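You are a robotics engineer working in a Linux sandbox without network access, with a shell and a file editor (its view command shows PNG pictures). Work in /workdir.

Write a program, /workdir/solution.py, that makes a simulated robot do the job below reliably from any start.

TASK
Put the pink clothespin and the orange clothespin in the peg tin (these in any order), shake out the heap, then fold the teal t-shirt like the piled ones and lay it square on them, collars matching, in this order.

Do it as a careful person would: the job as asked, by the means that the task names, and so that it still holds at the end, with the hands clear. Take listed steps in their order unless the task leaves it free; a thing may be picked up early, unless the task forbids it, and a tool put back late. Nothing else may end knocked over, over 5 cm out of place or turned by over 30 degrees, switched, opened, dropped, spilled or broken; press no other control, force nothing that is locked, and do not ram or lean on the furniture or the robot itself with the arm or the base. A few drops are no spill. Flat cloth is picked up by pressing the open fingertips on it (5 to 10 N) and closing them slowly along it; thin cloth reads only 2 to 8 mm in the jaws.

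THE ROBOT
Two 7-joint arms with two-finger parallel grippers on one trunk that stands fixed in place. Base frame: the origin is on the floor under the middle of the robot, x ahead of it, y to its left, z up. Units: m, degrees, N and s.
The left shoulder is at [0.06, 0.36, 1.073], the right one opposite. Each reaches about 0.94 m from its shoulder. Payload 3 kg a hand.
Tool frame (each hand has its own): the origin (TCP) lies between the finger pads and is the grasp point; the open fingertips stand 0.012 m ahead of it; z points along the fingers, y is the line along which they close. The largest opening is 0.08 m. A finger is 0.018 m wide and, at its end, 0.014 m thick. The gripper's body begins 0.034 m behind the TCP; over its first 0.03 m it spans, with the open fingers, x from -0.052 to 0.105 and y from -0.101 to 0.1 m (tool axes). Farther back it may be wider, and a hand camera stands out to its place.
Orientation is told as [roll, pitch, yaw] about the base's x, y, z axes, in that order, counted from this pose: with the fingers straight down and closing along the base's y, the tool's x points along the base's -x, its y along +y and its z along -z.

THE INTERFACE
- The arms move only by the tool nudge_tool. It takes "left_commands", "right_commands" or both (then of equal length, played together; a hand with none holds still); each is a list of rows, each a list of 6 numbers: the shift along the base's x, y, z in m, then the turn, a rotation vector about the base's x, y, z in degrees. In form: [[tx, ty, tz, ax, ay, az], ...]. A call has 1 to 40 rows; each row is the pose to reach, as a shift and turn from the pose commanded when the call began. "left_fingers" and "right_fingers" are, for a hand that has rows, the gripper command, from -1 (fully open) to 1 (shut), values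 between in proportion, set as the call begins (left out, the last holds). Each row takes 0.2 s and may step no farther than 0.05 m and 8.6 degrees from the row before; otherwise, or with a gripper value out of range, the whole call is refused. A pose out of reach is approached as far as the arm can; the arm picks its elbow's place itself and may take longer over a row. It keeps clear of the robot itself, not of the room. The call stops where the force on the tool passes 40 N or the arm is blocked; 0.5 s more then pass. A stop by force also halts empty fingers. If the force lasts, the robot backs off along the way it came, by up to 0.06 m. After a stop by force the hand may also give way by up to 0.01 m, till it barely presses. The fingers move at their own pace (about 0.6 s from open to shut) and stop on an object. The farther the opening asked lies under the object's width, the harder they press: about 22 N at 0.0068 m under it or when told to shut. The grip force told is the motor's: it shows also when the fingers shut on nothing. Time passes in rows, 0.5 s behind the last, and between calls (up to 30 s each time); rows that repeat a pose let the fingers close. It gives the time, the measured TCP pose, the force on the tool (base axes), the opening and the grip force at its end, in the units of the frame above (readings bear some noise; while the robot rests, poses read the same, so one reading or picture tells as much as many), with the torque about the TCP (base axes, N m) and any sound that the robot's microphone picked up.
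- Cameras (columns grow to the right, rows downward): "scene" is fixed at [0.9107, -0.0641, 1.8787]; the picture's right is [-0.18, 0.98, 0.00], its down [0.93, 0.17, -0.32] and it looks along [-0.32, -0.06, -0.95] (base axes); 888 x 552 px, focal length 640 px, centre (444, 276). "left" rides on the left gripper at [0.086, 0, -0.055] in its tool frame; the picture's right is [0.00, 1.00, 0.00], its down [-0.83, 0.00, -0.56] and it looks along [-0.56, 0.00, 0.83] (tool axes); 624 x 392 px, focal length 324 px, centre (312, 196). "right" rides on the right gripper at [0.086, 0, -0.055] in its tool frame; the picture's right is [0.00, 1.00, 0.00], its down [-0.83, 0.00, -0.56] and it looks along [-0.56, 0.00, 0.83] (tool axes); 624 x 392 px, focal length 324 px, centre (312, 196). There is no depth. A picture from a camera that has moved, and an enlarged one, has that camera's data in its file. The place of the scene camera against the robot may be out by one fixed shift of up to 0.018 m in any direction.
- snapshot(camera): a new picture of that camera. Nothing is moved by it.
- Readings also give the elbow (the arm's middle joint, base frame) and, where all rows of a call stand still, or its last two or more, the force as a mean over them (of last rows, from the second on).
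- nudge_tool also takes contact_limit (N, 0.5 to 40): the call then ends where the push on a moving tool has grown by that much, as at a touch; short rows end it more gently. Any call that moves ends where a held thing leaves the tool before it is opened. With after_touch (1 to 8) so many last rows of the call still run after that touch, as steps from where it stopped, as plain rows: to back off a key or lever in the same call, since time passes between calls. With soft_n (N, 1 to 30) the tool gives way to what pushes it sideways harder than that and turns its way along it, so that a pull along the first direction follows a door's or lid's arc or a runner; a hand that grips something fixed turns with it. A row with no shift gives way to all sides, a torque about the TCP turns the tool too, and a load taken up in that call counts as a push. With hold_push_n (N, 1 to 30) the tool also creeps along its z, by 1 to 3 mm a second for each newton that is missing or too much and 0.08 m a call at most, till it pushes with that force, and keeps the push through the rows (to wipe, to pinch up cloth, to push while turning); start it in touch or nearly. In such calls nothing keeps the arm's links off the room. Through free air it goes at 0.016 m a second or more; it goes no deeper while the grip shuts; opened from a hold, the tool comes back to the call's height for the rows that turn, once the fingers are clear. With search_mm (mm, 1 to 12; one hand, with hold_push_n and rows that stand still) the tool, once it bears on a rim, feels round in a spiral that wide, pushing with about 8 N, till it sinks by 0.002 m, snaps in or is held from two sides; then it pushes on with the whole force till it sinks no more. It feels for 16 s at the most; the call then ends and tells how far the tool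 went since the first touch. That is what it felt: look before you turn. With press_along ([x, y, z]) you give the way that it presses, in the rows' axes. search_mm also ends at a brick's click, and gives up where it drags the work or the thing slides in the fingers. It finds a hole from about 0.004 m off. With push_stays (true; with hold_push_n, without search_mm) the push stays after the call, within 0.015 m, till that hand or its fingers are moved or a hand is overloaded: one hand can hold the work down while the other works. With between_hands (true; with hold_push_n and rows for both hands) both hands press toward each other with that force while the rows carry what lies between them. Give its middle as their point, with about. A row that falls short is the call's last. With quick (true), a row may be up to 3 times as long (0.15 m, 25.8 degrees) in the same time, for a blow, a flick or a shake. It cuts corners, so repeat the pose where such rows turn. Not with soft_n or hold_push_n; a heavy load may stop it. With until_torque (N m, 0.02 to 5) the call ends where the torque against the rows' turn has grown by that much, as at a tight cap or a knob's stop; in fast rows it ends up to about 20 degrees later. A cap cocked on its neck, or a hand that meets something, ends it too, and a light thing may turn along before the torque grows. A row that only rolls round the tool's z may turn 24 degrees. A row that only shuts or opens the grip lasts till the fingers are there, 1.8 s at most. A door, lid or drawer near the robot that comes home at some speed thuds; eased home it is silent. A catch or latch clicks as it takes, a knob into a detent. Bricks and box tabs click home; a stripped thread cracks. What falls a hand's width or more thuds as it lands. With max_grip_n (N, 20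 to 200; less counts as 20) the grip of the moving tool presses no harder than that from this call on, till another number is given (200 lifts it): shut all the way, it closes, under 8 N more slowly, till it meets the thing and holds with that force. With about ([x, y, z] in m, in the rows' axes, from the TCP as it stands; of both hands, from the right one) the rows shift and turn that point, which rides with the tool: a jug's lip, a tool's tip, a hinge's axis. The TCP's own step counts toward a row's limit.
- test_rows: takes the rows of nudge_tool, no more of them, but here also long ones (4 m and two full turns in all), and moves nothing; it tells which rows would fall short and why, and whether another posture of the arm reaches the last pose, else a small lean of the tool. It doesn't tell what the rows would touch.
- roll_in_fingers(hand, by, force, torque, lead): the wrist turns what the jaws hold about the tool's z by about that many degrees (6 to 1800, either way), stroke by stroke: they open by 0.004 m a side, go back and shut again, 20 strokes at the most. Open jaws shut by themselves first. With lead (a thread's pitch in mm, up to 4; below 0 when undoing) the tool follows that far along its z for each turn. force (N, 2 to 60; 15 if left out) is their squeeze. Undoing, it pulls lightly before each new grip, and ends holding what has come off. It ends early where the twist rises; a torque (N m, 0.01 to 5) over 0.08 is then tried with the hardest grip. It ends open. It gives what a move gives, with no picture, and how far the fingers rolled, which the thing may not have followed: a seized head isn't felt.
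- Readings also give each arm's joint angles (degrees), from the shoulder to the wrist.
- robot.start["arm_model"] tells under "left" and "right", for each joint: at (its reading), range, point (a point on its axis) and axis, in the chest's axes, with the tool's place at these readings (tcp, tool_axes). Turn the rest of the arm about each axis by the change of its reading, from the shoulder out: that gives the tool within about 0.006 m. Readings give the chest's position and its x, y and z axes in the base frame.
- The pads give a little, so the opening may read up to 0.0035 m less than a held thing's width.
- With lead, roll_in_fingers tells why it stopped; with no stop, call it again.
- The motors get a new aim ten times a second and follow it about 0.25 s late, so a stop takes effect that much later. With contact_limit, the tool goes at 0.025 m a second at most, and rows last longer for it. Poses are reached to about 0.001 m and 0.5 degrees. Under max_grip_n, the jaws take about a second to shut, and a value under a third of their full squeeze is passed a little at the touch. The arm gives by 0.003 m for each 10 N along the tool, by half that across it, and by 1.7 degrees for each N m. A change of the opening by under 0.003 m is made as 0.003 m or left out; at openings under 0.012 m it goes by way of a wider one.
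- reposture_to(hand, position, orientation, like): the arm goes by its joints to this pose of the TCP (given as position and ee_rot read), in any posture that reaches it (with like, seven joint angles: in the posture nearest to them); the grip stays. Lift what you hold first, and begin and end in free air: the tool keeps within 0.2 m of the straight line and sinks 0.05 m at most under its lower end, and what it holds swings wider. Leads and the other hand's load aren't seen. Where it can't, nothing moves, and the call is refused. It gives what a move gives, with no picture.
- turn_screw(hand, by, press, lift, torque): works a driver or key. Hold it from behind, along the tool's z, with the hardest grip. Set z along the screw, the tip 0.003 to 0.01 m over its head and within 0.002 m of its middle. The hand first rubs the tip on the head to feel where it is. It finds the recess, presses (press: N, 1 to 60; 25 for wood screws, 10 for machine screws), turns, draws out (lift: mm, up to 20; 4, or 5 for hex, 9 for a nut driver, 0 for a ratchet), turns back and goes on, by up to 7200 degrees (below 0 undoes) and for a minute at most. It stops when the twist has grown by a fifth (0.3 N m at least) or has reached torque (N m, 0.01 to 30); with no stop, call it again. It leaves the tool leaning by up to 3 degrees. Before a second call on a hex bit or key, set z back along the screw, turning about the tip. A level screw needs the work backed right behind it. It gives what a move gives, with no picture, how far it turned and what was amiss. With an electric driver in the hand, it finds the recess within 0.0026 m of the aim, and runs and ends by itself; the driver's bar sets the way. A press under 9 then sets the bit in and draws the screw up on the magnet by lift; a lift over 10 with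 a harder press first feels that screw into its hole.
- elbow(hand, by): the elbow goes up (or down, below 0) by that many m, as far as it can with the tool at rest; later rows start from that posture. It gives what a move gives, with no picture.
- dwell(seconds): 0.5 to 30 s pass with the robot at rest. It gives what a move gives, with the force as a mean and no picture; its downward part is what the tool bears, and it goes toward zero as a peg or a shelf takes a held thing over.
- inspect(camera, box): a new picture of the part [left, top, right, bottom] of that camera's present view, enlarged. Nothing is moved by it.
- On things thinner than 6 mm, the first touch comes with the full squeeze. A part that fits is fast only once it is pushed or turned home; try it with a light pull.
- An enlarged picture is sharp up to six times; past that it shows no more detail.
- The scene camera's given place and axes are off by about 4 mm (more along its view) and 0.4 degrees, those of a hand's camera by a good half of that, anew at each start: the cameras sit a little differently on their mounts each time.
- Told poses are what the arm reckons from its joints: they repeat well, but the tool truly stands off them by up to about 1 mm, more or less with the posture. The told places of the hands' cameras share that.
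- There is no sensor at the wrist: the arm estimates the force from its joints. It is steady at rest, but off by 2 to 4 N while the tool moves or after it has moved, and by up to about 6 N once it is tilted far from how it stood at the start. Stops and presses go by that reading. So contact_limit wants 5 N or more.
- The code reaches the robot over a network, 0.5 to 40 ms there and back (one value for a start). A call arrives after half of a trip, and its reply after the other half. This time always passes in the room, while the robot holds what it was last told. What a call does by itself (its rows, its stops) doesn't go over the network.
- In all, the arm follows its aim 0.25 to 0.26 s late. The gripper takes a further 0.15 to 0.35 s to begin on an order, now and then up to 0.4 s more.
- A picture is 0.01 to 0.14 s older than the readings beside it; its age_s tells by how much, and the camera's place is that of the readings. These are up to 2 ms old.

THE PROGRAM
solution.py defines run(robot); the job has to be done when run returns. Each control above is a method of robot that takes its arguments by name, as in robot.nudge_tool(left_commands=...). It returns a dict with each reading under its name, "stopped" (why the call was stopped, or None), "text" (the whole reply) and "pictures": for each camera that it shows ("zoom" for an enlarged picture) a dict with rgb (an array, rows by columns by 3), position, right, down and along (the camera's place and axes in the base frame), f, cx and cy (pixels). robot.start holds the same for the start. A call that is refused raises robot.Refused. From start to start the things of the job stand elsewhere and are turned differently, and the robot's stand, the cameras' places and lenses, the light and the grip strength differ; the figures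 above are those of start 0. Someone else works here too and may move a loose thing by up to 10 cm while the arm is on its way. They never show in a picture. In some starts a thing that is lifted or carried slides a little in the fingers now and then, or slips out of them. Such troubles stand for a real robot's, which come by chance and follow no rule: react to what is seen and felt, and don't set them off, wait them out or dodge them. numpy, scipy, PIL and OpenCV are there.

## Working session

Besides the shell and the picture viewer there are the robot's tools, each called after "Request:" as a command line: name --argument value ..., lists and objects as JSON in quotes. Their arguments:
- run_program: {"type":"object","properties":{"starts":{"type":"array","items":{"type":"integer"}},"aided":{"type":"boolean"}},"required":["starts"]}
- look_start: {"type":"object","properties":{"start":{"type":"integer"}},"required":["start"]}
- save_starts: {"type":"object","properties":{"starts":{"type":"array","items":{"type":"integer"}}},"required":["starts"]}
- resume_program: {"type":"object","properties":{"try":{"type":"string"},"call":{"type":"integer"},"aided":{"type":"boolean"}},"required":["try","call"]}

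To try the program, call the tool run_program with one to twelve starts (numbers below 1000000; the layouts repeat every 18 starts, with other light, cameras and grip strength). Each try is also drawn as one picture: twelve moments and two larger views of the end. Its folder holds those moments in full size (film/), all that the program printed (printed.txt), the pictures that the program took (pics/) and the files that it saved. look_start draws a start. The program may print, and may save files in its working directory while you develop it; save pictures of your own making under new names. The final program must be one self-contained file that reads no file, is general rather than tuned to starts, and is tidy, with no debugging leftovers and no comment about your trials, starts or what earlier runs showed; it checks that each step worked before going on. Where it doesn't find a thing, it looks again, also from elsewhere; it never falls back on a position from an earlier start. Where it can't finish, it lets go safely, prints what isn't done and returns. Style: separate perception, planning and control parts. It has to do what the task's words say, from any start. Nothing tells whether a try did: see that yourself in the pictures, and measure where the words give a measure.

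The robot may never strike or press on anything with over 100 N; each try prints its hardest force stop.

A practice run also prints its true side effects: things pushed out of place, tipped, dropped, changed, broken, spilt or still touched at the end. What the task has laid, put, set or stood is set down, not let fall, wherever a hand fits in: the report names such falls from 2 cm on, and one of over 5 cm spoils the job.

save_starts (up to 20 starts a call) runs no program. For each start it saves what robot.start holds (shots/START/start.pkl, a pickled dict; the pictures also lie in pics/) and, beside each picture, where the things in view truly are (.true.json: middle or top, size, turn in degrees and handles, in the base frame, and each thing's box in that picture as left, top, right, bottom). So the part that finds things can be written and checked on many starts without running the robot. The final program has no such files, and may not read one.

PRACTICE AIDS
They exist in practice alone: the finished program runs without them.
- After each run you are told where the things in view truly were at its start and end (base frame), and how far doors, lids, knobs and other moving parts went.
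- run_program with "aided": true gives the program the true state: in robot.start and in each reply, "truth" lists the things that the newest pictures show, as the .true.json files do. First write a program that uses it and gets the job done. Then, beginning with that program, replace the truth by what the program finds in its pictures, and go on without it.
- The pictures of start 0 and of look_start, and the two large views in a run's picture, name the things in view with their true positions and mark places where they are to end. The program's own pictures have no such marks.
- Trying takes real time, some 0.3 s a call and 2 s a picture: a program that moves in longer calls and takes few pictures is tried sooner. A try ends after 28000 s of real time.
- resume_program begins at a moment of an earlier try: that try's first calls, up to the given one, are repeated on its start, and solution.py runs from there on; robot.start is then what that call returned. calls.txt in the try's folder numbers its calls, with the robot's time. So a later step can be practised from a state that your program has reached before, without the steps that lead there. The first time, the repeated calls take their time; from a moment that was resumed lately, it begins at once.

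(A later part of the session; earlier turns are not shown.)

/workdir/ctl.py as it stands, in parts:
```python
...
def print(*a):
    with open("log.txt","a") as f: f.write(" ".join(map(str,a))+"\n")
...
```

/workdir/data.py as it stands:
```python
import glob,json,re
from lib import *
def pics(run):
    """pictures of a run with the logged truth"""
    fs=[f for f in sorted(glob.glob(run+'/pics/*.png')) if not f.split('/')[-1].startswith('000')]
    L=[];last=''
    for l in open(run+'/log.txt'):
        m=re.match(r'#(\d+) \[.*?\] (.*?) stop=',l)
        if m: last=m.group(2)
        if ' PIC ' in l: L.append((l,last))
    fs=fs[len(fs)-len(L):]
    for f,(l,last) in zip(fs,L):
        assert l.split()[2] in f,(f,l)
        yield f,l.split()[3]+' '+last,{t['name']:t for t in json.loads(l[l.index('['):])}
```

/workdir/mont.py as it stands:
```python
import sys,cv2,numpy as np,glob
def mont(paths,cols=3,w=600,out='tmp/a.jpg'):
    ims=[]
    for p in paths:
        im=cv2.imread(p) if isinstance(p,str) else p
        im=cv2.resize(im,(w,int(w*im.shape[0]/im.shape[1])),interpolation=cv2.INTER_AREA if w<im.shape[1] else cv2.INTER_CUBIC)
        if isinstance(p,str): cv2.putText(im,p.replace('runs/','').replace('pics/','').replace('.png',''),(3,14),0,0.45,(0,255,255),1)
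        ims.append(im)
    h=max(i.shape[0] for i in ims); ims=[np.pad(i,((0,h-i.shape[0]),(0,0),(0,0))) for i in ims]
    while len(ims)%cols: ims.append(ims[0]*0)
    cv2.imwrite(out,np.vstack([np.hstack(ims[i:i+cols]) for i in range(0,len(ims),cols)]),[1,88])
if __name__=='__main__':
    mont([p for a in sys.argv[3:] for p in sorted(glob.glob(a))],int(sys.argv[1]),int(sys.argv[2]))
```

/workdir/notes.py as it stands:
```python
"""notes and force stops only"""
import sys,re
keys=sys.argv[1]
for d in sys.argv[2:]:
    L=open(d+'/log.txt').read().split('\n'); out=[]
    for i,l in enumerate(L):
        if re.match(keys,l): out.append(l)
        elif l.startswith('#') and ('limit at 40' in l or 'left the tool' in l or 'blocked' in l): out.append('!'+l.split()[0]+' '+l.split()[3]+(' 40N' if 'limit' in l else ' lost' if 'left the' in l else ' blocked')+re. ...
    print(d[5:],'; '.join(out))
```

```bash
cd /workdir && cat src/d_control.py && cat src/c_plan.py
```

```text
# ---------------------------------------------------------------------------------------------
# Control
# ---------------------------------------------------------------------------------------------

class Arms:
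    """Moves the hands through poses (position, rotation) and keeps the newest readings."""

    MAX_ROWS = 40
    MAX_STEP, MAX_TURN = 0.048, 8.2

    def __init__(self, robot):
        self.robot = robot
        self.reading = robot.start
        self.aim = {hand: self.pose(hand) for hand in HANDS}

    def position(self, hand):
        return np.array(self.reading[hand + "_position"])

    def pose(self, hand):
        turn = Rotation.from_euler("xyz", self.reading[hand + "_ee_rot"], degrees=True)
        return self.position(hand), turn.as_matrix() @ FINGERS_DOWN

    def gap(self, hand):
        return self.reading[hand + "_finger_gap"]

    def push(self, hand):
        """The force with which the fingertips bear on something."""
        return abs(float(np.array(self.reading[hand + "_wrist_force"]) @ self.pose(hand)[1][:, 2]))

    def spread(self):
        return float(np.linalg.norm(self.position(LEFT) - self.position(RIGHT)))

    def picture(self, camera):
        return self.robot.snapshot(camera=camera)["pictures"][camera]

    def move(self, ways, gaps=None, step=None, rest=0, **options):
        """Go through each hand's poses together; None keeps a position or a rotation.

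        Gives the reason why the robot stopped on the way, or None.
        """
        rows = self._rows(ways, step, 3 if options.get("quick") else 1)
        rows += rows[-1:] * rest
        for hand, gap in (gaps or {}).items():
            options[hand + "_fingers"] = float(np.clip(1 - gap / 0.04, -1, 1))
        for first in range(0, len(rows), self.MAX_ROWS):
            part = rows[first:first + self.MAX_ROWS]
            commands = {hand + "_commands": [self._command(hand, row[hand]) for row in part] for hand in ways}
            try:
                self.reading = self.robot.nudge_tool(**commands, **options)
            except self.robot.Refused as refusal:
                return f"refused: {refusal}"
            for hand in ways:
                missed = np.linalg.norm(part[-1][hand][0] - self.position(hand)) > 0.002
                gave_way = missed or self.reading["stopped"] or "hold_push_n" in options
                self.aim[hand] = self.pose(hand) if gave_way else part[-1][hand]
            if self.reading["stopped"]:
                break
        return self.reading["stopped"]

    def travel(self, ways, gaps=None, **options):
        """A move that is meant to run to its end."""
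        stopped = self.move(ways, gaps, **options)
        if stopped:
            raise Trouble(f"a move was stopped ({stopped})")

    def stay(self, hands, rows=1, gaps=None, **options):
        return self.move({hand: [(None, None)] for hand in hands}, gaps, rest=rows - 1, **options)

    def press(self, hand, force, rows=7):
        """Creep along the fingers till they bear on something."""
        for _ in range(4):
            self.stay([hand], rows, hold_push_n=force)
            if self.push(hand) > force / 2:
                return
        raise Trouble("the fingertips met nothing")

    def set_gap(self, hands, gap, **options):
        self.stay(hands, 2, dict.fromkeys(hands, gap), **options)

    def holds_pin(self, hand):
        return 0.008 < self.gap(hand) < 0.024

    def holds_cloth(self, hand, thickness=ONE_PLY):
        return thickness <= self.gap(hand) < 0.018

    def reposture(self, hand, pose, joints):
        """Go to a pose in the posture nearest to these joint angles; where that is refused, from nearer by."""
        position, rotation = np.asarray(pose[0], float), pose[1]
        orientation = Rotation.from_matrix(rotation @ FINGERS_DOWN).as_euler("xyz", degrees=True)
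        for _ in range(3):
            try:
                self.reading = self.robot.reposture_to(hand=hand, position=position.tolist(),
                                                       orientation=orientation.tolist(), like=joints)
            except self.robot.Refused:
                note('REFUSED', hand)
                self.travel({hand: [((self.aim[hand][0] + position) / 2, None)]})
            else:
                self.aim[hand] = self.pose(hand)
                return
        self.travel({hand: [pose]})

    def _rows(self, ways, step, pace):
        rows, now = [], dict(self.aim)
        step = step or self.MAX_STEP * pace
        for goals in zip(*ways.values()):
            legs, count = {}, 1
            for hand, (position, rotation) in zip(ways, goals):
                start, turned = now[hand]
                position = start if position is None else np.asarray(position, float)
                rotation = turned if rotation is None else rotation
                turn = Rotation.from_matrix(rotation @ turned.T).as_rotvec(degrees=True)
                legs[hand] = start, turned, position - start, turn
                count = max(count, np.linalg.norm(position - start) / step,
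                            np.linalg.norm(turn) / (self.MAX_TURN * pace))
                now[hand] = position, rotation
            count = int(np.ceil(count - 1e-6))
            for share in np.arange(1, count + 1) / count:
                rows.append({hand: (start + share * shift,
                                    Rotation.from_rotvec(share * turn, degrees=True).as_matrix() @ turned)
                             for hand, (start, turned, shift, turn) in legs.items()})
        return rows

    def _command(self, hand, pose):
        start, turned = self.aim[hand]
        turn = Rotation.from_matrix(pose[1] @ turned.T).as_rotvec(degrees=True)
        return np.r_[pose[0] - start, turn].tolist()




# ---------------------------------------------------------------------------------------------
# Planning
# ---------------------------------------------------------------------------------------------

SHOULDER_HEIGHT, WRIST_REACH = 1.073, 0.715
TURNED_PILE = Place(np.array([0.658, -0.44]), -45.0)    # where both hands reach along the pile's side
TURNING_SPOT = Place(TURNED_PILE.point(-0.046), -45.0)  # nearer, so that the pile can be clasped for a turn
COLLAR_HALF = 0.336                                     # from the neck to the fold across the waist
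SIDE_FOLD = 0.128                                       # from the middle of the shirt to the folds along it
DEEPER_PINCH = 0.011                                    # the collar end is held this much farther in than the fold end
NEAR_POSTURE, FAR_POSTURE = [35, 20, 0, 115, -15, 35, 45], [-3, 55, 30, 65, -35, 45, -150]
PARKED = {LEFT: ((0.5, 0.36, 1.2), tool()), RIGHT: ((0.5, -0.40, 1.2), tool())}
PARKED_POSTURE = [0, -10, 0, 115, 0, 70, 0]

# Ways of both hands, as (x, z): for the shirt held by one side, and for the doubled shirt held by its fold.
FLING = [(0.53, 1.36), (0.67, 1.36), (0.80, 1.36), (0.84, 1.33), (0.82, 1.20), (0.78, 1.07), (0.74, 0.95)]
SWING = [(0.70, 1.19), (0.56, 1.19), (0.66, 1.19), (0.77, 1.19), (0.85, 1.18), (0.86, 1.12), (0.83, 1.04), (0.79, 0.97)]

# The way over the pile: left of its middle, height over it, and how far the shirt has come from hanging to lying.
TO_AND_FRO = [(0.057, 0.50, 0), (-0.01, 0.43, 0), (-0.079, 0.36, 0), (-0.155, 0.305, 0), (-0.145, 0.28, 0),
              (0.096, 0.05, 1), (0.121, 0.032, 1)]


def reaches(hand, position, rotation, spare=0.004):
    """Whether the wrist of this pose lies within the stretch of the arm."""
    along = rotation[:, 2]
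    flange = position - 0.207 * along - at(SHOULDER[hand], SHOULDER_HEIGHT)
    aside = flange - along * (flange @ along)
    return np.linalg.norm(flange - 0.088 * aside / np.linalg.norm(aside)) <= WRIST_REACH - spare


def radius(hand, point):
    return float(np.linalg.norm(np.asarray(point)[:2] - SHOULDER[hand]))


def out_of_reach(hand, points):
    """Which points of the plane the hand cannot pinch at."""
    return (np.linalg.norm(points - SHOULDER[hand], axis=-1) > 0.84) | (points[..., 0] < TABLE_FROM[0] + 0.01)


def leaning(hand, position, yaw, lean):
    """A pose whose fingers lean away from the shoulder."""
    return np.asarray(position, float), tool(yaw, lean, bearing(np.asarray(position)[:2] - SHOULDER[hand]))


def reaching(hand, position, yaw, least=0, spare=0.026):
    """A pose that leans no more than it takes to reach the position."""
    poses = [leaning(hand, position, yaw, lean) for lean in range(least, 76, 2)]
    return next((pose for pose in poses if reaches(hand, *pose, spare)), poses[-1])


def swinging(hand, position, yaw):
    """A pose that leaves the elbow bent, so that the arm can pass through it fast."""
    lean = 50 + 100 * (radius(hand, position) - 0.7) + 100 * max(position[2] - 1.45, -0.35)
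    return leaning(hand, position, yaw, float(np.clip(lean, 15, 85)))


def pinching(hand, spot, yaw, least=0):
    """The rotation that sets both fingertips level on a spot."""
    outwards = np.sign(heading(yaw) @ (spot[:2] - SHOULDER[hand]))
    for lean in range(least, 41, 3):
        rotation = tool(yaw, outwards * lean)
        if reaches(hand, spot - FINGERTIP * rotation[:, 2], rotation, 0.009 if lean < 24 else 0.004):
            return rotation
    raise Trouble("the cloth lies out of reach")


def ground(point, pile, margin=0.025):
    """The height of what lies under a point: the table, or the pile."""
    return PILE_TOP if np.linalg.norm(pile.step_to(point)) <= margin else TABLE


def relay_spot(heap, tin):
    """A free spot of the table that both hands reach."""
    room = np.minimum(-signed_distance(heap), np.linalg.norm(GRID - tin.centre, axis=-1) - 0.08)
    reached = np.all([np.linalg.norm(GRID - SHOULDER[hand], axis=-1) < 0.76 for hand in HANDS], 0)
    room[~reached | (GRID[..., 0] < TABLE_FROM[0] + 0.055) | (GRID[..., 1] < -0.16)] = -1
    return GRID[np.unravel_index(room.argmax(), room.shape)]


def tin_berth(tin, taken):
    """Where to lay a pin across the tin, away from those that lie in it."""
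    berths = [tin.point(side * 0.021) for side in (1, -1)]
    berth = max(berths, key=lambda spot: min((np.linalg.norm(spot - other) for other in taken), default=0))
    return Place(berth, nearest_turn(tin.angle + 90, 0, 180))


def pile_clasp(pile, ahead, lean, clearance, above=0.0):
    """Poses that set the fingertips against the pile's long sides, the left ones shut and the right ones spread."""
    height, side = TABLE + 0.02 + above, PILE_WIDTH / 2 + 0.007 + clearance
    slant = 5 * heading(pile.angle - 90) + lean * heading(pile.angle)
    return {LEFT: (at(pile.point(ahead, side), height), tool(pile.angle - 90, np.linalg.norm(slant), bearing(slant))),
            RIGHT: (at(pile.point(-0.11, -side), height), tool(pile.angle + 90, 6))}


def clasp_in_reach(start, goal):
    """Where along the pile, and with what lean, the left hand can clasp it and still reach in both places."""
    choices = ([(ahead, 11) for ahead in np.arange(-0.10, -0.157, -0.005)] + [(-0.16, lean) for lean in range(11, 21)]
               + [(-0.168, 20)])
    return next((choice for choice in choices
                 if all(reaches(LEFT, *pile_clasp(pile, *choice, 0.0)[LEFT]) for pile in (start, goal))), choices[-1])


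def pile_slide(start, goal, held):
    """The ways of the hands that slide the pile from one place to another."""
    pivot, ways = (-0.15, 0.16), {hand: [] for hand in held}
    for share in np.linspace(0, 1, 6 + int(abs(goal.angle - start.angle) / 4.5)):
        pile = Place(np.zeros(2), start.angle + share * (goal.angle - start.angle))
        pile.centre = (1 - share) * start.point(*pivot) + share * goal.point(*pivot) - pile.point(*pivot)
        turn = Rotation.from_euler("z", pile.angle - start.angle, degrees=True).as_matrix()
        for hand, (position, rotation) in held.items():
            ways[hand].append((at(pile.point(*start.local(position[:2])), position[2]), turn @ rotation))
    return ways


def both(stages):
    """Stages, each with a pose for both hands, as the ways of the hands."""
    return {hand: [stage[hand] for stage in stages] for hand in HANDS}


def side_hold(x, z, left, right, rise=0.0):
    """Both hands abreast, with a side of the shirt stretched between them."""
    return {LEFT: swinging(LEFT, (x, left, z), -90), RIGHT: swinging(RIGHT, (x, right, z + rise), 90)}


def waist_line(neck, hem):
    """The line along which the shirt is folded across, so that its hem ends just short of its shoulders."""
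    axis = float(np.median([neck.angle, hem.angle + 2, 88]))
    return Place(neck.centre - COLLAR_HALF * heading(axis), axis - 90)


def line_hold(line, z, span, yaws, rise=0.0):
    """The left hand at the start of a line and the right one a span ahead, their yaws counted from it."""
    return {LEFT: reaching(LEFT, at(line.centre, z), line.angle + yaws[LEFT], 18),
            RIGHT: reaching(RIGHT, at(line.point(span), z + rise), line.angle + yaws[RIGHT], 12)}


def doubled_swing(middle, span, yaws):
    """The stages that draw the doubled shirt back and swing it out over the table, its fold across the way."""
    return [{hand: swinging(hand, (x, middle + side * span / 2, z), yaws[hand] - 90) for hand, side in zip(HANDS, (1, -1))}
            for x, z in SWING]


def to_and_fro(pile, span, yaws):
    """The stages that lay the hanging shirt on the pile: out to the right and back, so that both sides go under."""
    askew = np.degrees(np.arcsin(DEEPER_PINCH / span))
    return [line_hold(Place(pile.point(-0.178, left), pile.angle - share * askew), PILE_TOP + height, span, yaws,
                      -(1 - share) * DEEPER_PINCH) for left, height, share in TO_AND_FRO]
```

```bash
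cd /workdir && cat src/b_see.py
```

```text
# ---------------------------------------------------------------------------------------------
# Perception
# ---------------------------------------------------------------------------------------------

CELL = 0.002
CORNER = np.array([0.36, -0.80])
GRID = np.stack(np.meshgrid(np.arange(CORNER[0], 1.20, CELL), np.arange(CORNER[1], 0.56, CELL), indexing="ij"), -1)
TABLE_FROM, TABLE_TO = np.array([0.54, -0.616]), np.array([1.35, 0.43])
ON_TABLE = np.all((GRID > TABLE_FROM) & (GRID < TABLE_TO), -1)


def project(picture, points):
    offset = np.asarray(points) - np.array(picture["position"])
    depth = np.maximum(offset @ np.array(picture["along"]), 1e-6)
    return (picture["cx"] + picture["f"] * (offset @ np.array(picture["right"])) / depth,
            picture["cy"] + picture["f"] * (offset @ np.array(picture["down"])) / depth)


class View:
    """A picture laid onto a level plane, its colours told against those of the table's wood."""

    def __init__(self, picture, height):
        column, row = project(picture, np.dstack([GRID, np.full(GRID.shape[:2], height)]))
        rows, columns = picture["rgb"].shape[:2]
        self.seen = (column > 1) & (column < columns - 1) & (row > 1) & (row < picture.get("last_row", rows - 1))
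        flat = cv2.remap(np.ascontiguousarray(picture["rgb"]), np.clip(column - 0.5, -9, 9999).astype(np.float32),
                         np.clip(row - 0.5, -9, 9999).astype(np.float32), cv2.INTER_LINEAR)
        red, green, blue = np.moveaxis(np.log(cv2.GaussianBlur(flat.astype(np.float32), (0, 0), 0.7) + 4), -1, 0)
        wood = picture.get("wood", (0.0, 0.0))
        self.red, self.blue, self.light = red - green - wood[0], blue - green - wood[1], green
        self.table = self.seen & ON_TABLE
        bare = self.table & (abs(self.red) < 0.1) & (abs(self.blue) < 0.1)
        if bare.any():
            self.light = green - np.median(green[bare])

    def cloth(self):
        return self.seen & (self.red < -0.55)

    def yellow(self):
        return self.table & (self.blue < -0.38) & (self.red > -0.4) & ((self.red < 0.12) | (self.blue < -0.75))

    def beige(self):
        return (self.seen & (self.light > 0.35) & (self.red + self.blue < -0.09) & (abs(self.red + 0.27) < 0.17)
                & (self.blue > -0.2))

    def glow(self, colour):
        """How strongly narrow things of a pin's colour stand out from what is round them."""
        red, green, blue = np.exp([self.light + self.red + 0.3, self.light, self.light + self.blue - 0.25])
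        strength = red + blue - 2 * green if colour == "pink" else red - blue
        strength = np.where(self.seen, np.maximum(strength, 0), 0).astype(np.float32)
        return strength - cv2.dilate(cv2.morphologyEx(strength, cv2.MORPH_OPEN, disc(0.016)), disc(0.004))


def wood_colour(picture):
    """The colour in which this camera shows the table, from a picture of the mostly bare top."""
    view = View(picture, TABLE)
    red, blue = view.red[view.table], view.blue[view.table]
    wood = (red > np.percentile(red, 50)) & (red < np.percentile(red, 95))
    return float(np.median(red[wood])), float(np.median(blue[wood]))


def disc(radius):
    size = 2 * int(round(radius / CELL)) + 1
    return cv2.getStructuringElement(cv2.MORPH_ELLIPSE, (size, size))


def blobs(mask, least_area, bridge=0.0, trim=0.0):
    """The filled pieces of a mask, largest first."""
    mask = cv2.morphologyEx(mask.astype(np.uint8), cv2.MORPH_CLOSE, disc(bridge))
    mask = cv2.morphologyEx(ndimage.binary_fill_holes(mask).astype(np.uint8), cv2.MORPH_OPEN, disc(trim))
    _, labels, sizes, _ = cv2.connectedComponentsWithStats(mask)
    areas = sizes[1:, cv2.CC_STAT_AREA] * CELL ** 2
    return [labels == index + 1 for index in np.argsort(-areas) if areas[index] >= least_area]


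def wholly_seen(mask, view):
    return view.seen[grown(mask, 0.004)].all()


def sample(image, points):
    """The values of a gridded image at points of the plane."""
    return ndimage.map_coordinates(image, np.moveaxis((points - CORNER) / CELL, -1, 0), order=1, mode="nearest")


def signed_distance(mask):
    """The distance from the mask's outline, positive inside."""
    inside = mask.astype(np.uint8)
    depth = cv2.distanceTransform(inside, cv2.DIST_L2, 5) - cv2.distanceTransform(1 - inside, cv2.DIST_L2, 5)
    return (depth - 0.5 * np.sign(depth)) * CELL


def box_around(mask, angle=None):
    """The rectangle round a mask, the smallest one unless its angle is given."""
    points = GRID[mask]
    if angle is None:
        _, (first, second), angle = cv2.minAreaRect((1000 * points).astype(np.float32))
        angle = nearest_turn(angle if first >= second else angle + 90, 0, 180)
    frame = Place(points.mean(0), angle)
    low, high = np.percentile(frame.local(points), [0.1, 99.9], axis=0)
    return Box(frame.point(*(low + high) / 2), angle, *(high - low + CELL / 2))


def grown(mask, margin):
    return cv2.dilate(mask.astype(np.uint8), disc(margin)).astype(bool)


def hull(mask):
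    filled = np.zeros(mask.shape, np.uint8)
    cv2.fillConvexPoly(filled, cv2.convexHull(cv2.findNonZero(mask.astype(np.uint8))), 1)
    return filled.astype(bool)


def find_pin(picture, colour, height):
    """The pin of this colour, if it lies outside the tin on a top of this height."""
    view = View(picture, height + 0.01)
    open_table = view.table.copy()
    for mask in blobs(view.yellow(), 0.003, 0.014, 0.01):
        open_table &= ~grown(hull(mask), 0.008)
    glow = view.glow(colour)
    best, best_contrast = None, 0.15
    for level in (0.12, 0.2, 0.35, 0.6):
        for mask in blobs(open_table & (glow > level), 0.0005, bridge=0.004, trim=0.002):
            axis = np.linalg.eigh(np.cov(GRID[mask].T))[1][:, 1]
            pin = box_around(mask, nearest_turn(bearing(axis), 0, 180))
            if not (0.064 < pin.length < 0.095 and 0.013 < pin.width < 0.03 and wholly_seen(mask, view)):
                continue
            ring = grown(mask, 0.01) & ~grown(mask, 0.004)
            contrast = np.percentile(glow[mask], 70) - np.percentile(glow[ring], 95) - 0.1 * level
            lit = mask & (view.light > np.median(view.light[mask]))
            shown = "pink" if np.median(view.blue[lit]) > 0.12 else "orange"
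            if contrast > best_contrast and shown == colour and np.median(view.red[lit]) > -0.15:
                best, best_contrast = pin, contrast
    return best


def find_tin(picture):
    """The tin's outline: what it covers both in the plane of its rim and in that of its foot."""
    rim, foot = View(picture, TIN_RIM), View(picture, TABLE + 0.003)
    for above, below in zip(*(blobs(view.yellow(), 0.006, 0.014, 0.006) for view in (rim, foot))):
        if wholly_seen(above, rim) and (above & below).any():
            tin = box_around(hull(above) & hull(below))
            if 0.11 < tin.length < 0.16 and 0.09 < tin.width < 0.135:
                return tin
    return None


def pins_in(picture, tin):
    """The pins that show on the tin's floor: their middles by colour."""
    view = View(picture, TABLE + 0.015)
    inside = view.seen & np.all(abs(tin.local(GRID)) < [tin.length / 2 - 0.004, tin.width / 2 - 0.004], -1)
    rest, pins = inside & (view.glow("pink") > 0.03), {}
    for colour, hue in (("pink", view.blue > 0.17), ("orange", view.blue < 0.1)):
        for mask in blobs(rest & hue, 0.0002, bridge=0.006)[:1]:
            if box_around(mask).length > 0.035:
                pins[colour] = GRID[mask].mean(0)
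                rest &= ~grown(mask, 0.006)
    return pins


def find_pile(picture):
    """The top garment of the pile, ahead being towards its collar."""
    view = View(picture, PILE_TOP - 0.004)
    for mask in blobs(view.beige(), 0.06, 0.006, 0.004):
        pile = box_around(mask)
        if not (0.3 < pile.length < 0.45 and 0.22 < pile.width < 0.35 and wholly_seen(mask, view)):
            continue
        ahead, left = pile.local(GRID[mask]).T
        corners = ahead[(abs(ahead) > pile.length / 2 - 0.03) & (abs(left) > pile.width / 2 - 0.05)]
        if (corners > 0).sum() > (corners < 0).sum():
            pile.angle = nearest_turn(pile.angle + 180, 0)
        return Box(pile.point((PILE_LENGTH - pile.length) / 2 - 0.004), pile.angle, PILE_LENGTH, PILE_WIDTH)
    return None


def find_stack(picture):
    """The pile with the folded shirt on it."""
    view = View(picture, PILE_TOP + 0.004)
    for mask in blobs(view.beige() | view.cloth(), 0.06, 0.006, 0.03)[:1]:
        stack = box_around(mask)
        if 0.33 < stack.length < 0.44 and 0.26 < stack.width < 0.35 and wholly_seen(mask, view):
            return Box(stack.point(0.008), stack.angle, PILE_LENGTH, PILE_WIDTH)
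    return None


# Half of the shirt's outline from the back of the neck to the hem, as (ahead, left) with the collar ahead.
OUTLINE = np.array([(0.0, 0.0), (0.005, 0.04), (0.022, 0.076), (0.008, 0.09), (-0.055, 0.205), (-0.17, 0.345),
                    (-0.278, 0.275), (-0.265, 0.228), (-0.638, 0.228)])
LENGTH, HALF_WIDTH, NECK_DEPTH = -OUTLINE[-1, 0], OUTLINE[-1, 1], OUTLINE[2, 0]


def outline_part(side, first, last, spacing=0.008):
    """Points along the outline between two of its corners, and the outward normals there."""
    points, normals = [], []
    for start, end in zip(OUTLINE[first:last], OUTLINE[first + 1:last + 1]):
        length = np.linalg.norm(end - start)
        count = max(int(length / spacing), 1)
        points += [start + (end - start) * (index + 0.5) / count for index in range(count)]
        normals += [np.array([end[1] - start[1], start[0] - end[0]]) / length] * count
    return np.hstack([np.array(points) * [1, side], np.array(normals) * [1, side]])


def shirt_mask(picture, height=TABLE + 0.003):
    """Where the teal cloth shows, and what the picture sees at all."""
    view = View(picture, height)
    pieces = blobs(view.cloth(), 0.002, bridge=0.002, trim=0.002)
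    return np.any(pieces, 0) if pieces else np.zeros_like(view.seen), view.seen


def outline_points(mask):
    return GRID[mask & ~ndimage.binary_erosion(mask)]


def find_footprint(pictures):
    """What the shirt covers in all the pictures; one alone would add the ground hidden behind it."""
    masks, seen = zip(*(shirt_mask(picture, TABLE + 0.008) for picture in pictures))
    pieces = blobs(np.any(masks, 0) & np.all(np.array(masks) | ~np.array(seen), 0), 0.008, trim=0.004)
    return pieces[0] if pieces else None


def find_tip(mask, reach):
    """The point of the outline that sticks out farthest by a measure, and the way into the cloth from it."""
    points = outline_points(mask)
    measure = reach(points)
    tip = points[np.argmax(measure)]
    tip = points[(np.linalg.norm(points - tip, axis=1) < 0.02) & (measure > measure.max() - 0.004)].mean(0)
    near = GRID[mask & (np.linalg.norm(GRID - tip, axis=-1) < 0.035)]
    return Place(tip, bearing(near.mean(0) - tip))


def find_tail(picture):
    """The end of the shirt that trails on the table to the right."""
    mask = shirt_mask(picture, TABLE + 0.008)[0] & ON_TABLE
    return find_tip(mask, lambda points: -points[:, 1]) if mask.any() else None


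def fit_outline(mask, seen, model, angles, near=None):
    """The place of the neck that lays these outline points best on the mask's edge, and their misfit."""
    depth, unseen = signed_distance(mask), grown(~seen, 0.004).astype(np.float32)

    def misfits(points, normals, margin):
        wrong = np.stack([sample(depth, points + margin * normals) + margin,
                          sample(depth, points - margin * normals) - margin])
        return np.where(sample(unseen, points) > 0, 0.008, wrong)

    necks = outline_points(mask & seen)[::3]
    if near is not None:
        necks = necks[np.linalg.norm(necks - near, axis=1) < 0.05]
    if not len(necks):
        return None, np.inf
    guesses = []
    for angle in angles:
        turned = Place(np.zeros(2), angle)
        points, normals = turned.point(*model[::2, :2].T), turned.point(*model[::2, 2:].T)
        cost = np.minimum(abs(misfits(necks[:, None] + points, normals, 0.01)), 0.015).mean((0, 2))
        guesses.append((cost.min(), *necks[cost.argmin()], angle / 200))

    def residuals(guess):
        turned = Place(np.zeros(2), 200 * guess[2])
        return misfits(guess[:2] + turned.point(*model[:, :2].T), turned.point(*model[:, 2:].T), 0.004).ravel()

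    fits = [optimize.least_squares(residuals, guess[1:], loss="cauchy", f_scale=0.003, x_scale=0.01,
                                   diff_step=0.001) for guess in sorted(guesses)[:4]]
    best = min(fits, key=lambda fit: fit.cost)
    return Place(best.x[:2], nearest_turn(200 * best.x[2], 0)), float(np.minimum(abs(best.fun), 0.015).mean())


def find_neck(picture, about, near=None, tolerance=0.004):
    """The back of the neck, from the outline of a collar that points about towards an angle."""
    model = np.vstack([outline_part(side, 0, 2) for side in (1, -1)])
    neck, misfit = fit_outline(*shirt_mask(picture, TABLE + 0.005), model, about + np.arange(-25, 26, 5), near)
    note('NECKFIT', neck and neck.centre, neck and neck.angle, misfit)
    return neck if misfit < tolerance else None


def find_shoulder(picture):
    """The back of the neck, from the outline of the collar and of the shoulder and sleeve to its left."""
    model = np.vstack([outline_part(-1, 0, 2), outline_part(1, 0, 6)])
    neck, misfit = fit_outline(*shirt_mask(picture), model, np.arange(70, 190, 6.0))
    note('NECK', neck and neck.centre, neck and neck.angle, misfit)
    return neck if misfit < 0.0045 else None


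def covered(mask, line, reach=0.7):
    """From where to where along a line the mask lies."""
    ahead = np.arange(-reach, reach, CELL)
    inside = ahead[sample(mask.astype(np.float32), line.point(ahead)) > 0.5]
    return (inside.min(), inside.max()) if len(inside) else (np.nan, np.nan)


def find_hem(picture, neck):
    """The middle of the hem where it lies on the pile, ahead being towards the collar."""
    mask, _ = shirt_mask(picture, PILE_TOP + 0.003)
    axis = Place(neck.point(-LENGTH), 90.0)
    left = np.linspace(-0.15, 0.15, 31)
    ahead = np.array([covered(mask, Place(axis.point(0, aside), axis.angle), 0.2)[0] for aside in left])
    if np.isnan(ahead).mean() > 0.3:
        return None
    slope, offset, *_ = stats.theilslopes(ahead[~np.isnan(ahead)], left[~np.isnan(ahead)])
    return Place(axis.point(offset), axis.angle - np.degrees(np.arctan(slope)))


def spread_width(picture, near_edge):
    """How far the shirt reaches ahead of its near edge along most of its body, as far as the picture tells."""
    mask, seen = shirt_mask(picture)
    bare = seen & ~mask & (GRID[..., 0] > near_edge + 0.25)
    widths = [covered(bare, Place(np.array([near_edge, y]), 0.0))[0] for y in np.linspace(-0.35, 0.0, 15)]
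    return np.percentile(np.nan_to_num(widths, nan=2 * HALF_WIDTH), 30)


def edge_errors(picture, pile):
    """How far the shirt on the pile falls short of the pile's edges at the most, and how far it sticks out."""
    mask, _ = shirt_mask(picture, PILE_TOP + 0.006)
    ahead, left = np.linspace(-0.44, 0.3, 12) * PILE_LENGTH, np.linspace(-0.42, 0.42, 12) * PILE_WIDTH
    edges = np.vstack([pile.point(ahead, PILE_WIDTH / 2), pile.point(ahead, -PILE_WIDTH / 2),
                       pile.point(-PILE_LENGTH / 2, left), pile.point(PILE_LENGTH / 2 - NECK_DEPTH, left / 2)])
    beyond = abs(pile.local(GRID[mask])) - np.array([PILE_LENGTH, PILE_WIDTH]) / 2
    return float(-sample(signed_distance(mask), edges).min()), float(beyond.max(initial=0))
```

```bash
cd /workdir && diff old/src028/e_job.py old/src029/e_job.py; diff old/src028/c_plan.py old/src029/c_plan.py; diff old/src028/a_head.py old/src029/a_head.py; diff old/src028/b_see.py old/src029/b_see.py; diff old/src028/d_control.py old/src029/d_control.py; cat mock2.py; ls runs | tail -40; cat st.py fin.py
```

```text
221c221
<             self.bring_pile(self.pile_home, 0.027, 10, find_stack)
---
>             self.bring_pile(self.pile_home, 0.037, 10, find_stack)
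237c237
<                 if not arms.stay([hand], 7, {hand: 0}, max_grip_n=20) and arms.gap(hand) < 0.012:
---
>                 if not arms.stay([hand], 7, {hand: 0}, max_grip_n=100) and arms.gap(hand) < 0.012:
430c430
<         peek(self); self.look(LEFT); self.look(RIGHT)
---
>         peek(self)
440d439
<         self.look_from(right=(at(self.pile.point(-0.30, -0.03), 0.93), tool(self.pile.angle, 22)))
181c181
<             return Box(stack.centre, stack.angle, PILE_LENGTH, PILE_WIDTH)
---
>             return Box(stack.point(0.008), stack.angle, PILE_LENGTH, PILE_WIDTH)
"""kinematic dry run with faked perception: prints rows out of reach, joint jumps, and arm clearances"""
import sys,types,numpy as np,pickle,os,traceback
from kin import *
from ctl import R0
from clear import clearance
class Refused(Exception): pass
def who():
    f=sys._getframe(2); w=[]
    while f and len(w)<2:
        if f.f_code.co_filename=='solution.py' and f.f_code.co_name not in('move','travel','stay','set_gap','call','reposture'): w.append(f"{f.f_code.co_name}:{f.f_lineno}")
        f=f.f_back
    return ' '.join(w)
def stack():
    f=sys._getframe(1); w=[]
    while f: w.append(f.f_code.co_name); f=f.f_back
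    return w
class Mock:
    Refused=Refused
    def __init__(s,n):
        s.start=pickle.load(open(f'/workdir/shots/{n}/start.pkl','rb')); s.t=0; s.n=0
        s.q={h:np.array(s.start[h+'_joint angles'],float) for h in ('left','right')}
        s.cmd={h:fk(h,s.q[h]) for h in s.q}; s.gap={h:0.08 for h in s.q}; s.F={h:[0,0,0] for h in s.q}; s.stop=None; s.marks={}
    def reply(s):
        d=dict(s.start); d.update(time=s.t,stopped=s.stop,truth=[]); s.stop=None
        for h in s.q:
            P,T=fk(h,s.q[h]); d[h+'_position']=P.round(4).tolist(); d[h+'_ee_rot']=Rot.from_matrix(T@R0).as_euler("xyz",degrees=True).round(2).tolist(); d[h+'_joint angles']=s.q[h].round().tolist(); d[h+'_finger_gap']=s.gap[h]; d[h+'_wrist_force']=s.F[h]
        return d
    def snapshot(s,camera): return s.reply()
    def reposture_to(s,hand,position,orientation,like=None):
        R=rpy(*orientation); q,e,a=ik(hand,position,R,like if like is not None else s.q[hand],200)
        if e>0.002: print('reposture fails',hand,position,who())
        s.q[hand]=q; s.cmd[hand]=(np.array(position,float),R); s.t+=4; print('  repost',hand,q.round(),clearance(s.q['left'],s.q['right'])); return s.reply()
    def dwell(s,seconds): s.t+=seconds; return s.reply()
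    def nudge_tool(s,quick=False,**a):
        k=3 if quick else 1; s.n+=1; H=[h for h in s.q if h+'_commands' in a]; st=stack()
        for w in st:
            if w in STEPS: s.marks.setdefault(w,round(s.t))
        rows={h:np.array(a[h+'_commands']) for h in H}; n=len(rows[H[0]]); assert 1<=n<=40
        base=dict(s.cmd); prev={h:np.zeros(6) for h in H}; worst={h:0 for h in H}; dq={h:0 for h in H}; cl=(9,)
        for h in H:
            s.F[h]=[0,0,0]
            if h+'_fingers' in a: s.gap[h]=max(0.012 if 'pick_pin' in st else 0.0065,(1-a[h+'_fingers'])*0.04)
        for i in range(n):
            for h in H:
                r=rows[h][i]; p0,Ra=base[h]
                assert np.linalg.norm(r[:3]-prev[h][:3])<=0.05*k+1e-9
                assert (Rot.from_rotvec(r[3:],degrees=True)*Rot.from_rotvec(prev[h][3:],degrees=True).inv()).magnitude()<=np.radians(8.6*k)
                prev[h]=r; p=p0+r[:3]
                if 'hold_push_n' in a and 'between_hands' not in a:
                    s.F[h]=(-8*Ra[:,2]).tolist()
                    if n>1: p=p+0.014*Ra[:,2]
                s.cmd[h]=(p,Rot.from_rotvec(r[3:],degrees=True).as_matrix()@Ra)
                q,e,an=ik(h,*s.cmd[h],s.q[h]); dq[h]=max(dq[h],np.abs(q-s.q[h]).max()); s.q[h]=q; worst[h]=max(worst[h],e,an/1000)
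            cl=min(cl,clearance(s.q['left'],s.q['right']))
        for h in H:
            if worst[h]>0.002 or dq[h]>25*(1.6 if quick else 1) or VERB: print('call',s.n,who(),h,'short %.3f'%worst[h],'dq %.0f'%dq[h],s.cmd[h][0].round(3),s.q[h].round())
        if cl[0]<0.19: print('   clearance',who(),cl)
        s.t+=0.5+0.2*n; return s.reply()
VERB='-v' in sys.argv
STEPS='put_pins_in_tin slide_pile take_lobe take_tail lay_diagonal take_shoulder shake_out take_waist lay_doubled take_fold_end take_collar_end lay_on_pile'.split()
n=int(sys.argv[1]); m=Mock(n); os.chdir('/workdir/tmp'); open('log.txt','w')
G={}; exec(compile(open('/workdir/solution.py').read(),'solution.py','exec'),G)
Place,Box,GRID=G['Place'],G['Box'],G['GRID']; A=np.array
S=dict(pin=0,pile=0)
def rect(x0,x1,y0,y1): return (GRID[...,0]>x0)&(GRID[...,0]<x1)&(GRID[...,1]>y0)&(GRID[...,1]<y1)
def dot(x,y,r): return np.linalg.norm(GRID-[x,y],axis=-1)<r
G['wood_colour']=lambda p:(0,0)
G['find_footprint']=lambda ps: dot(0.73,-0.005,0.11)|(dot(0.665,-0.10,0.03) if n in(0,1,3,7,9) else dot(0.79,0.08,0.03))
G['find_tin']=lambda p:Box(A([0.65,0.31]),80.,0.135,0.11)
def npick(): return S['pin']
G['pins_in']=lambda p,t:{c:A([0.65,0.33]) for c in ('pink','orange')[:S['pin']//2]}
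def find_pin(p,c,h):
    if S['pin']%2: return Box(A([0.6,0.16]),0.,0.076,0.02)
    return Box(A([0.65,-0.58] if c=='pink' else [0.86,-0.55]),10.,0.076,0.02)
G['find_pin']=find_pin
lp=G['Job'].lay_pin
def lay_pin(*a): lp(*a); S['pin']+=1
G['Job'].lay_pin=lay_pin
def pile_now():
    return S.get('at') or Place(A([0.76,-0.38]),3.)
sp=G['Job'].slide_pile
def slide_pile(j,goal):
    sp(j,goal); S['at']=goal
    if '-o' in sys.argv and goal is G['TURNED_PILE']:
        o=[float(v) for v in sys.argv[sys.argv.index('-o')+1].split(',')]; S['at']=Place(goal.centre+o[:2],goal.angle+o[2])
G['Job'].slide_pile=slide_pile
def find_pile(p,*a): q=pile_now(); return Box(q.centre,q.angle,0.372,0.286)
G['find_pile']=G['find_stack']=find_pile
G['Job'].locate_pile.__defaults__=(find_pile,); G['Job'].bring_pile.__defaults__=G['Job'].bring_pile.__defaults__[:-1]+(find_pile,)
def shirt_mask(p,*a):
    st=stack()
    return (rect(0.64,0.68,-0.08,0.2) if 'take_tail' in st else rect(0.57,0.92,-0.37,0.075) if 'take_fold_end' in st else rect(0.525,0.98,-0.48,0.2)),np.ones(GRID.shape[:2],bool)
G['shirt_mask']=shirt_mask
G['edge_errors']=lambda *a:(0,0)
G['find_hem']=lambda *a:Place(A([0.74,-0.48]),86.)
G['fit_outline']=lambda *a,**k:(Place(A([0.72,0.187]),131.) if 'take_shoulder' in stack() else Place(A([0.76,0.14]),86.) if 'take_waist' in stack() else Place(A([0.79,-0.16]),1.),0.002)
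if '-t' in sys.argv:
    name=sys.argv[sys.argv.index('-t')+1]; f0=getattr(G['Job'],name)
    def once(*a):
        r=f0(*a); setattr(G['Job'],name,f0); raise G['Trouble']('injected')
    setattr(G['Job'],name,once)
G['run'](m); print('time',m.t,m.marks); os.system('grep -A30 Traceback log.txt')
026_start5
026_start7
026_start8
026_start9
027_start1
027_start10
027_start11
027_start12
027_start15
027_start16
027_start17
027_start2
027_start5
027_start6
027_start7
027_start9
028_start18
028_start20
028_start21
028_start22
028_start24
028_start25
028_start26
028_start28
028_start30
028_start31
028_start32
028_start34
029_start37
029_start38
029_start39
029_start41
029_start43
029_start45
029_start47
029_start48
029_start50
029_start51
029_start52
029_start53
import sys,glob
from data import pics
from lib import *
from mont import mont
# usage: st.py run_prefix caller_regex camera z x0,x1,y0,y1 res cols [index list]
import re
def select(pre,rx,cam,idx=None):
    for run in sorted(glob.glob(f'runs/{pre}'),key=lambda r:(r.split('_')[0],int(re.findall(r'\d+',r)[-1]))):
        try: got=[(f,c,t) for f,c,t in pics(run) if re.search(rx,c) and cam in f]
        except Exception as e: print(run,e); continue
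        if idx is not None: got=[got[i] for i in idx if -len(got)<=i<len(got)]
        yield from got
if __name__=='__main__':
    pre,rx,cam=sys.argv[1:4]; idx=[int(i) for i in sys.argv[8].split(',')] if len(sys.argv)>8 else None
    ims=[]
    for f,c,t in select(pre,rx,cam,idx):
        if sys.argv[4]=='raw':
            im=cv2.imread(f)
            if sys.argv[5]!='-':
                l,tp,r,b=map(int,sys.argv[5].split(',')); im=im[tp:b,l:r].copy()
            w=int(sys.argv[6]); im=cv2.resize(im,(w,w*im.shape[0]//im.shape[1]),interpolation=cv2.INTER_AREA if w<im.shape[1] else cv2.INTER_CUBIC)
        else:
            z=float(sys.argv[4]); x0,x1,y0,y1=map(float,sys.argv[5].split(',')); res=float(sys.argv[6])
            im=grid(ortho(loadpic(f),z,(x0,x1),(y0,y1),res),(x0,x1),(y0,y1),res)[:,:,::-1].copy()
        cv2.putText(im,f.replace('runs/','').replace('pics/','').replace('.png',''),(30,im.shape[0]-8),0,0.42,(0,255,255),1); ims.append(im)
    mont(ims,int(sys.argv[7]),ims[0].shape[1])
"""final state in the pile's frame: fin.py runglob caller_regex cam idx"""
import sys,glob,re
from data import pics
from lib import *
from mont import mont
def frame_ortho(p,c,ang,z,res=0.001,A=0.26,B=0.22):
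    a=np.arange(A,-A,-res); b=np.arange(B,-B,-res); X,Y=np.meshgrid(a,b,indexing='ij'); t=np.radians(ang)
    P=np.stack([c[0]+X*np.cos(t)-Y*np.sin(t),c[1]+X*np.sin(t)+Y*np.cos(t),np.full_like(X,z)],-1)
    uv=project(p,P).astype(np.float32)-0.5
    im=cv2.remap(p['rgb'],uv[...,0],uv[...,1],cv2.INTER_CUBIC)[:,:,::-1].copy()
    for m,col in((0,(0,255,255)),(0.025,(0,0,255)),(-0.025,(0,0,255))):
        o=im.copy(); cv2.rectangle(o,(int((B-0.143-m)/res),int((A-0.186-m)/res)),(int((B+0.143+m)/res),int((A+0.186+m)/res)),col,1); im=cv2.addWeighted(im,0.45,o,0.55,0)
    return im
if __name__=='__main__':
    ims=[]; idx=[int(i) for i in sys.argv[4].split(',')]; res=float(sys.argv[5]) if len(sys.argv)>5 else 0.0012
    for run in sorted(glob.glob('runs/'+sys.argv[1]),key=lambda r:(r.split('_')[0],int(re.findall(r'\d+',r)[-1]))):
        b=None; got=[]
        for f,c,t in pics(run):
            b=t.get('folded beige t-shirt',b)
            if re.search(sys.argv[2],c) and sys.argv[3] in f: got.append((f,b))
        for i in idx:
            if -len(got)<=i<len(got):
                f,b=got[i]; im=frame_ortho(loadpic(f),b['centre'],b['yaw']+90,0.797,res)
                cv2.putText(im,f.replace('runs/','').replace('pics/','')[:-4],(3,12),0,0.42,(0,255,255),1); ims.append(im)
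    mont(ims,min(len(ims),int(sys.argv[6]) if len(sys.argv)>6 else 4),ims[0].shape[1])
```

```bash
cd /workdir && python notes.py 'GAP|HOLD|SPAN|CROSS|FOLDEDGE|ENDGAP|EDGES|PILEAT' runs/029_start37 runs/029_start43 runs/029_start51 runs/029_start38 runs/029_start45 2>&1 | cut -c1-600 | head -60
```

```text
029_start37 GAP l 0.0077; GAP r 0.0047; HOLD 0.004 0.0043; GAP l 0.0037; HOLD 0.0037 0.0043; CROSS [0.7504, -0.1749] -2.3949 [0.7378, -0.4706] 81.5911 [-0.226, 0.232] -0.1816 0.1447; GAP l 0.0034; GAP l 0.0037; GAP r 0.004; SPAN 0.3287; HOLD 0.0037 0.0037; FOLDEDGE [0.5716, 0.0438] -0.02 -0.06; GAP l 0.0053; GAP r 0.0084; ENDGAP 0.0084 0.3288 -0.1289 -3.6983; SPAN 0.2465; PILEAT [0.6635, -0.4345] -39.8636; HOLD 0.0047 0.0068; EDGES 0.0189 0.0177
029_start43 GAP l 0.0064; GAP r 0.0062; HOLD 0.0046 0.0053; GAP l 0.0025; HOLD 0.0025 0.0053; CROSS [0.7614, -0.2016] -3.2445 [0.7443, -0.4411] 83.6598 [-0.222, 0.202] -0.1927 0.1338; GAP l 0.0032; GAP l 0.0041; GAP r 0.0044; SPAN 0.3279; HOLD 0.0039 0.0041; FOLDEDGE [0.5731, 0.0589] -0.012 -0.082; GAP l 0.0053; GAP r 0.0087; ENDGAP 0.0087 0.3208 -0.1384 -6.7103; SPAN 0.2457; PILEAT [0.6593, -0.4179] -39.1737; HOLD 0.0046 0.0076; EDGES 0.0301 0.012
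029_start51 GAP l 0.0077; GAP r 0.004; HOLD 0.0047 0.004; GAP l 0.0037; HOLD 0.0037 0.0037; CROSS [0.7537, -0.1676] -2.5848 [0.7401, -0.4653] 83.8534 [-0.22, 0.242] -0.1849 0.1414; GAP l 0.0043; GAP r 0.0077; SPAN 0.326; HOLD 0.004 0.0031; FOLDEDGE [0.5716, 0.0536] -0.008 -0.066; GAP l 0.0037; GAP r 0.0087; ENDGAP 0.0087 0.3194 -0.1144 -2.3827; SPAN 0.2451; PILEAT [0.6657, -0.4316] -39.2894; HOLD 0.0037 0.0074; EDGES 0.0237 0.0066
029_start38 !#109 slide_pile:876 40Nl; GAP l 0.0048; GAP r 0.0036; HOLD 0.0046 0.0036; GAP l 0.0025; HOLD 0.0025 0.0036; CROSS [0.7807, -0.1881] -2.0 [0.7909, -0.4743] 82.9422 [-0.238, 0.218] -0.2119 0.1143; GAP l 0.0034; GAP l 0.007; GAP r 0.0073; SPAN 0.3287; HOLD 0.004 0.0034; FOLDEDGE [0.5732, 0.0625] -0.022 -0.086; GAP l 0.0045; GAP r 0.0073; ENDGAP 0.0073 0.3325 -0.1391 -6.7137; SPAN 0.2458; PILEAT [0.6551, -0.4231] -40.2364; HOLD 0.004 0.007; EDGES 0.0171 0.0089
029_start45 GAP l 0.0044; GAP r 0.0048; HOLD 0.0041 0.0048; GAP l 0.0037; HOLD 0.0033 0.0044; CROSS [0.7507, -0.1819] -3.0291 [0.7096, -0.4696] 84.9709 [-0.226, 0.224] -0.182 0.1445; GAP l 0.0033; GAP l 0.0033; GAP l 0.0033; GAP r 0.0041; SPAN 0.3282; HOLD 0.0033 0.0037; FOLDEDGE [0.5726, 0.0448] -0.018 -0.062; GAP l 0.0044; GAP r 0.0067; ENDGAP 0.0067 0.3143 -0.1568 -8.873; SPAN 0.2464; PILEAT [0.6538, -0.4261] -39.6991; HOLD 0.0041 0.0063; EDGES 0.0101 0.0037
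```

```bash
cd /workdir && python st.py '029_*' 'take_collar_end|search' right raw - 400 4 -2 2>&1 | tail -3; python - <<'E'
from data import pics
for f,c,t in pics('runs/029_start37'): print(f.split('/')[-1],c)
E
```

```text
001_scene.png look:716 
003_left.png look:716 look_from:726 locate_heap:751
004_right.png look:716 look_from:726 locate_heap:751
006_right.png look:716 look_from:726 search:732
008_left.png look:716 look_from:726 search:732
011_right.png look:716 look_from:726 locate_pin:770
013_right.png look:716 pick_pin:812 pass_pin_over:858
028_left.png look:716 look_from:726 search:732
031_left.png look:716 pick_pin:812 put_pins_in_tin:793
038_left.png look:716 look_from:726 search:732
045_left.png look:716 look_from:726 search:732
047_right.png look:716 look_from:726 locate_pin:770
050_right.png look:716 pick_pin:812 pass_pin_over:858
065_left.png look:716 look_from:726 search:732
067_left.png look:716 pick_pin:812 put_pins_in_tin:793
074_left.png look:716 look_from:726 search:732
082_left.png look:716 look_from:726 search:732
084_right.png look:716 look_from:726 search:732
093_right.png look:716 look_from:726 search:732
102_right.png look:716 look_from:726 search:732
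104_left.png look:716 look_from:726 locate_heap:751
105_right.png look:716 look_from:726 locate_heap:751
117_right.png look:716 take_tail:987 fold_shirt:1133
132_left.png look:716 look_from:726 search:732
144_scene.png look:716 shake_out:1021 fold_shirt:1136
148_left.png look:716 take_waist:1033 fold_shirt:1137
149_right.png look:716 take_waist:1033 fold_shirt:1137
173_scene.png look:716 lay_doubled:1068 fold_shirt:1137
177_left.png look:716 look_from:726 take_fold_end:1076
187_right.png look:716 take_collar_end:1092 fold_shirt:1139
195_scene.png look:716 lay_on_pile:1111 fold_shirt:1140
197_scene.png look:716 lay_on_pile:1114 fold_shirt:1140
202_right.png look:716 look_from:726 check_fold:1122
211_right.png look:716 look_from:726 search:732
212_scene.png look:716 look_from:726 search:732
215_right.png look:716 look_from:726 survey:1160
217_right.png look:716 look_from:726 survey:1160
219_right.png look:716 look_from:726 survey:1160
235_right.png look:716 look_from:726 survey:1160
237_right.png look:716 look_from:726 survey:1160
240_right.png look:716 look_from:726 survey:1160
```

```bash
cd /workdir && python st.py '029_*' 'take_waist' right raw - 480 4 0 && cp tmp/a.jpg tmp/a1.jpg; python st.py '029_*' 'lay_doubled' scene 0.76 0.5,1.05,-0.5,0.25 0.0016 4 0 && cp tmp/a.jpg tmp/a2.jpg; python st.py '028_*' 'lay_doubled' scene 0.76 0.5,1.05,-0.5,0.25 0.0016 4 0 && cp tmp/a.jpg tmp/a3.jpg;
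```

```text
(no output)
```

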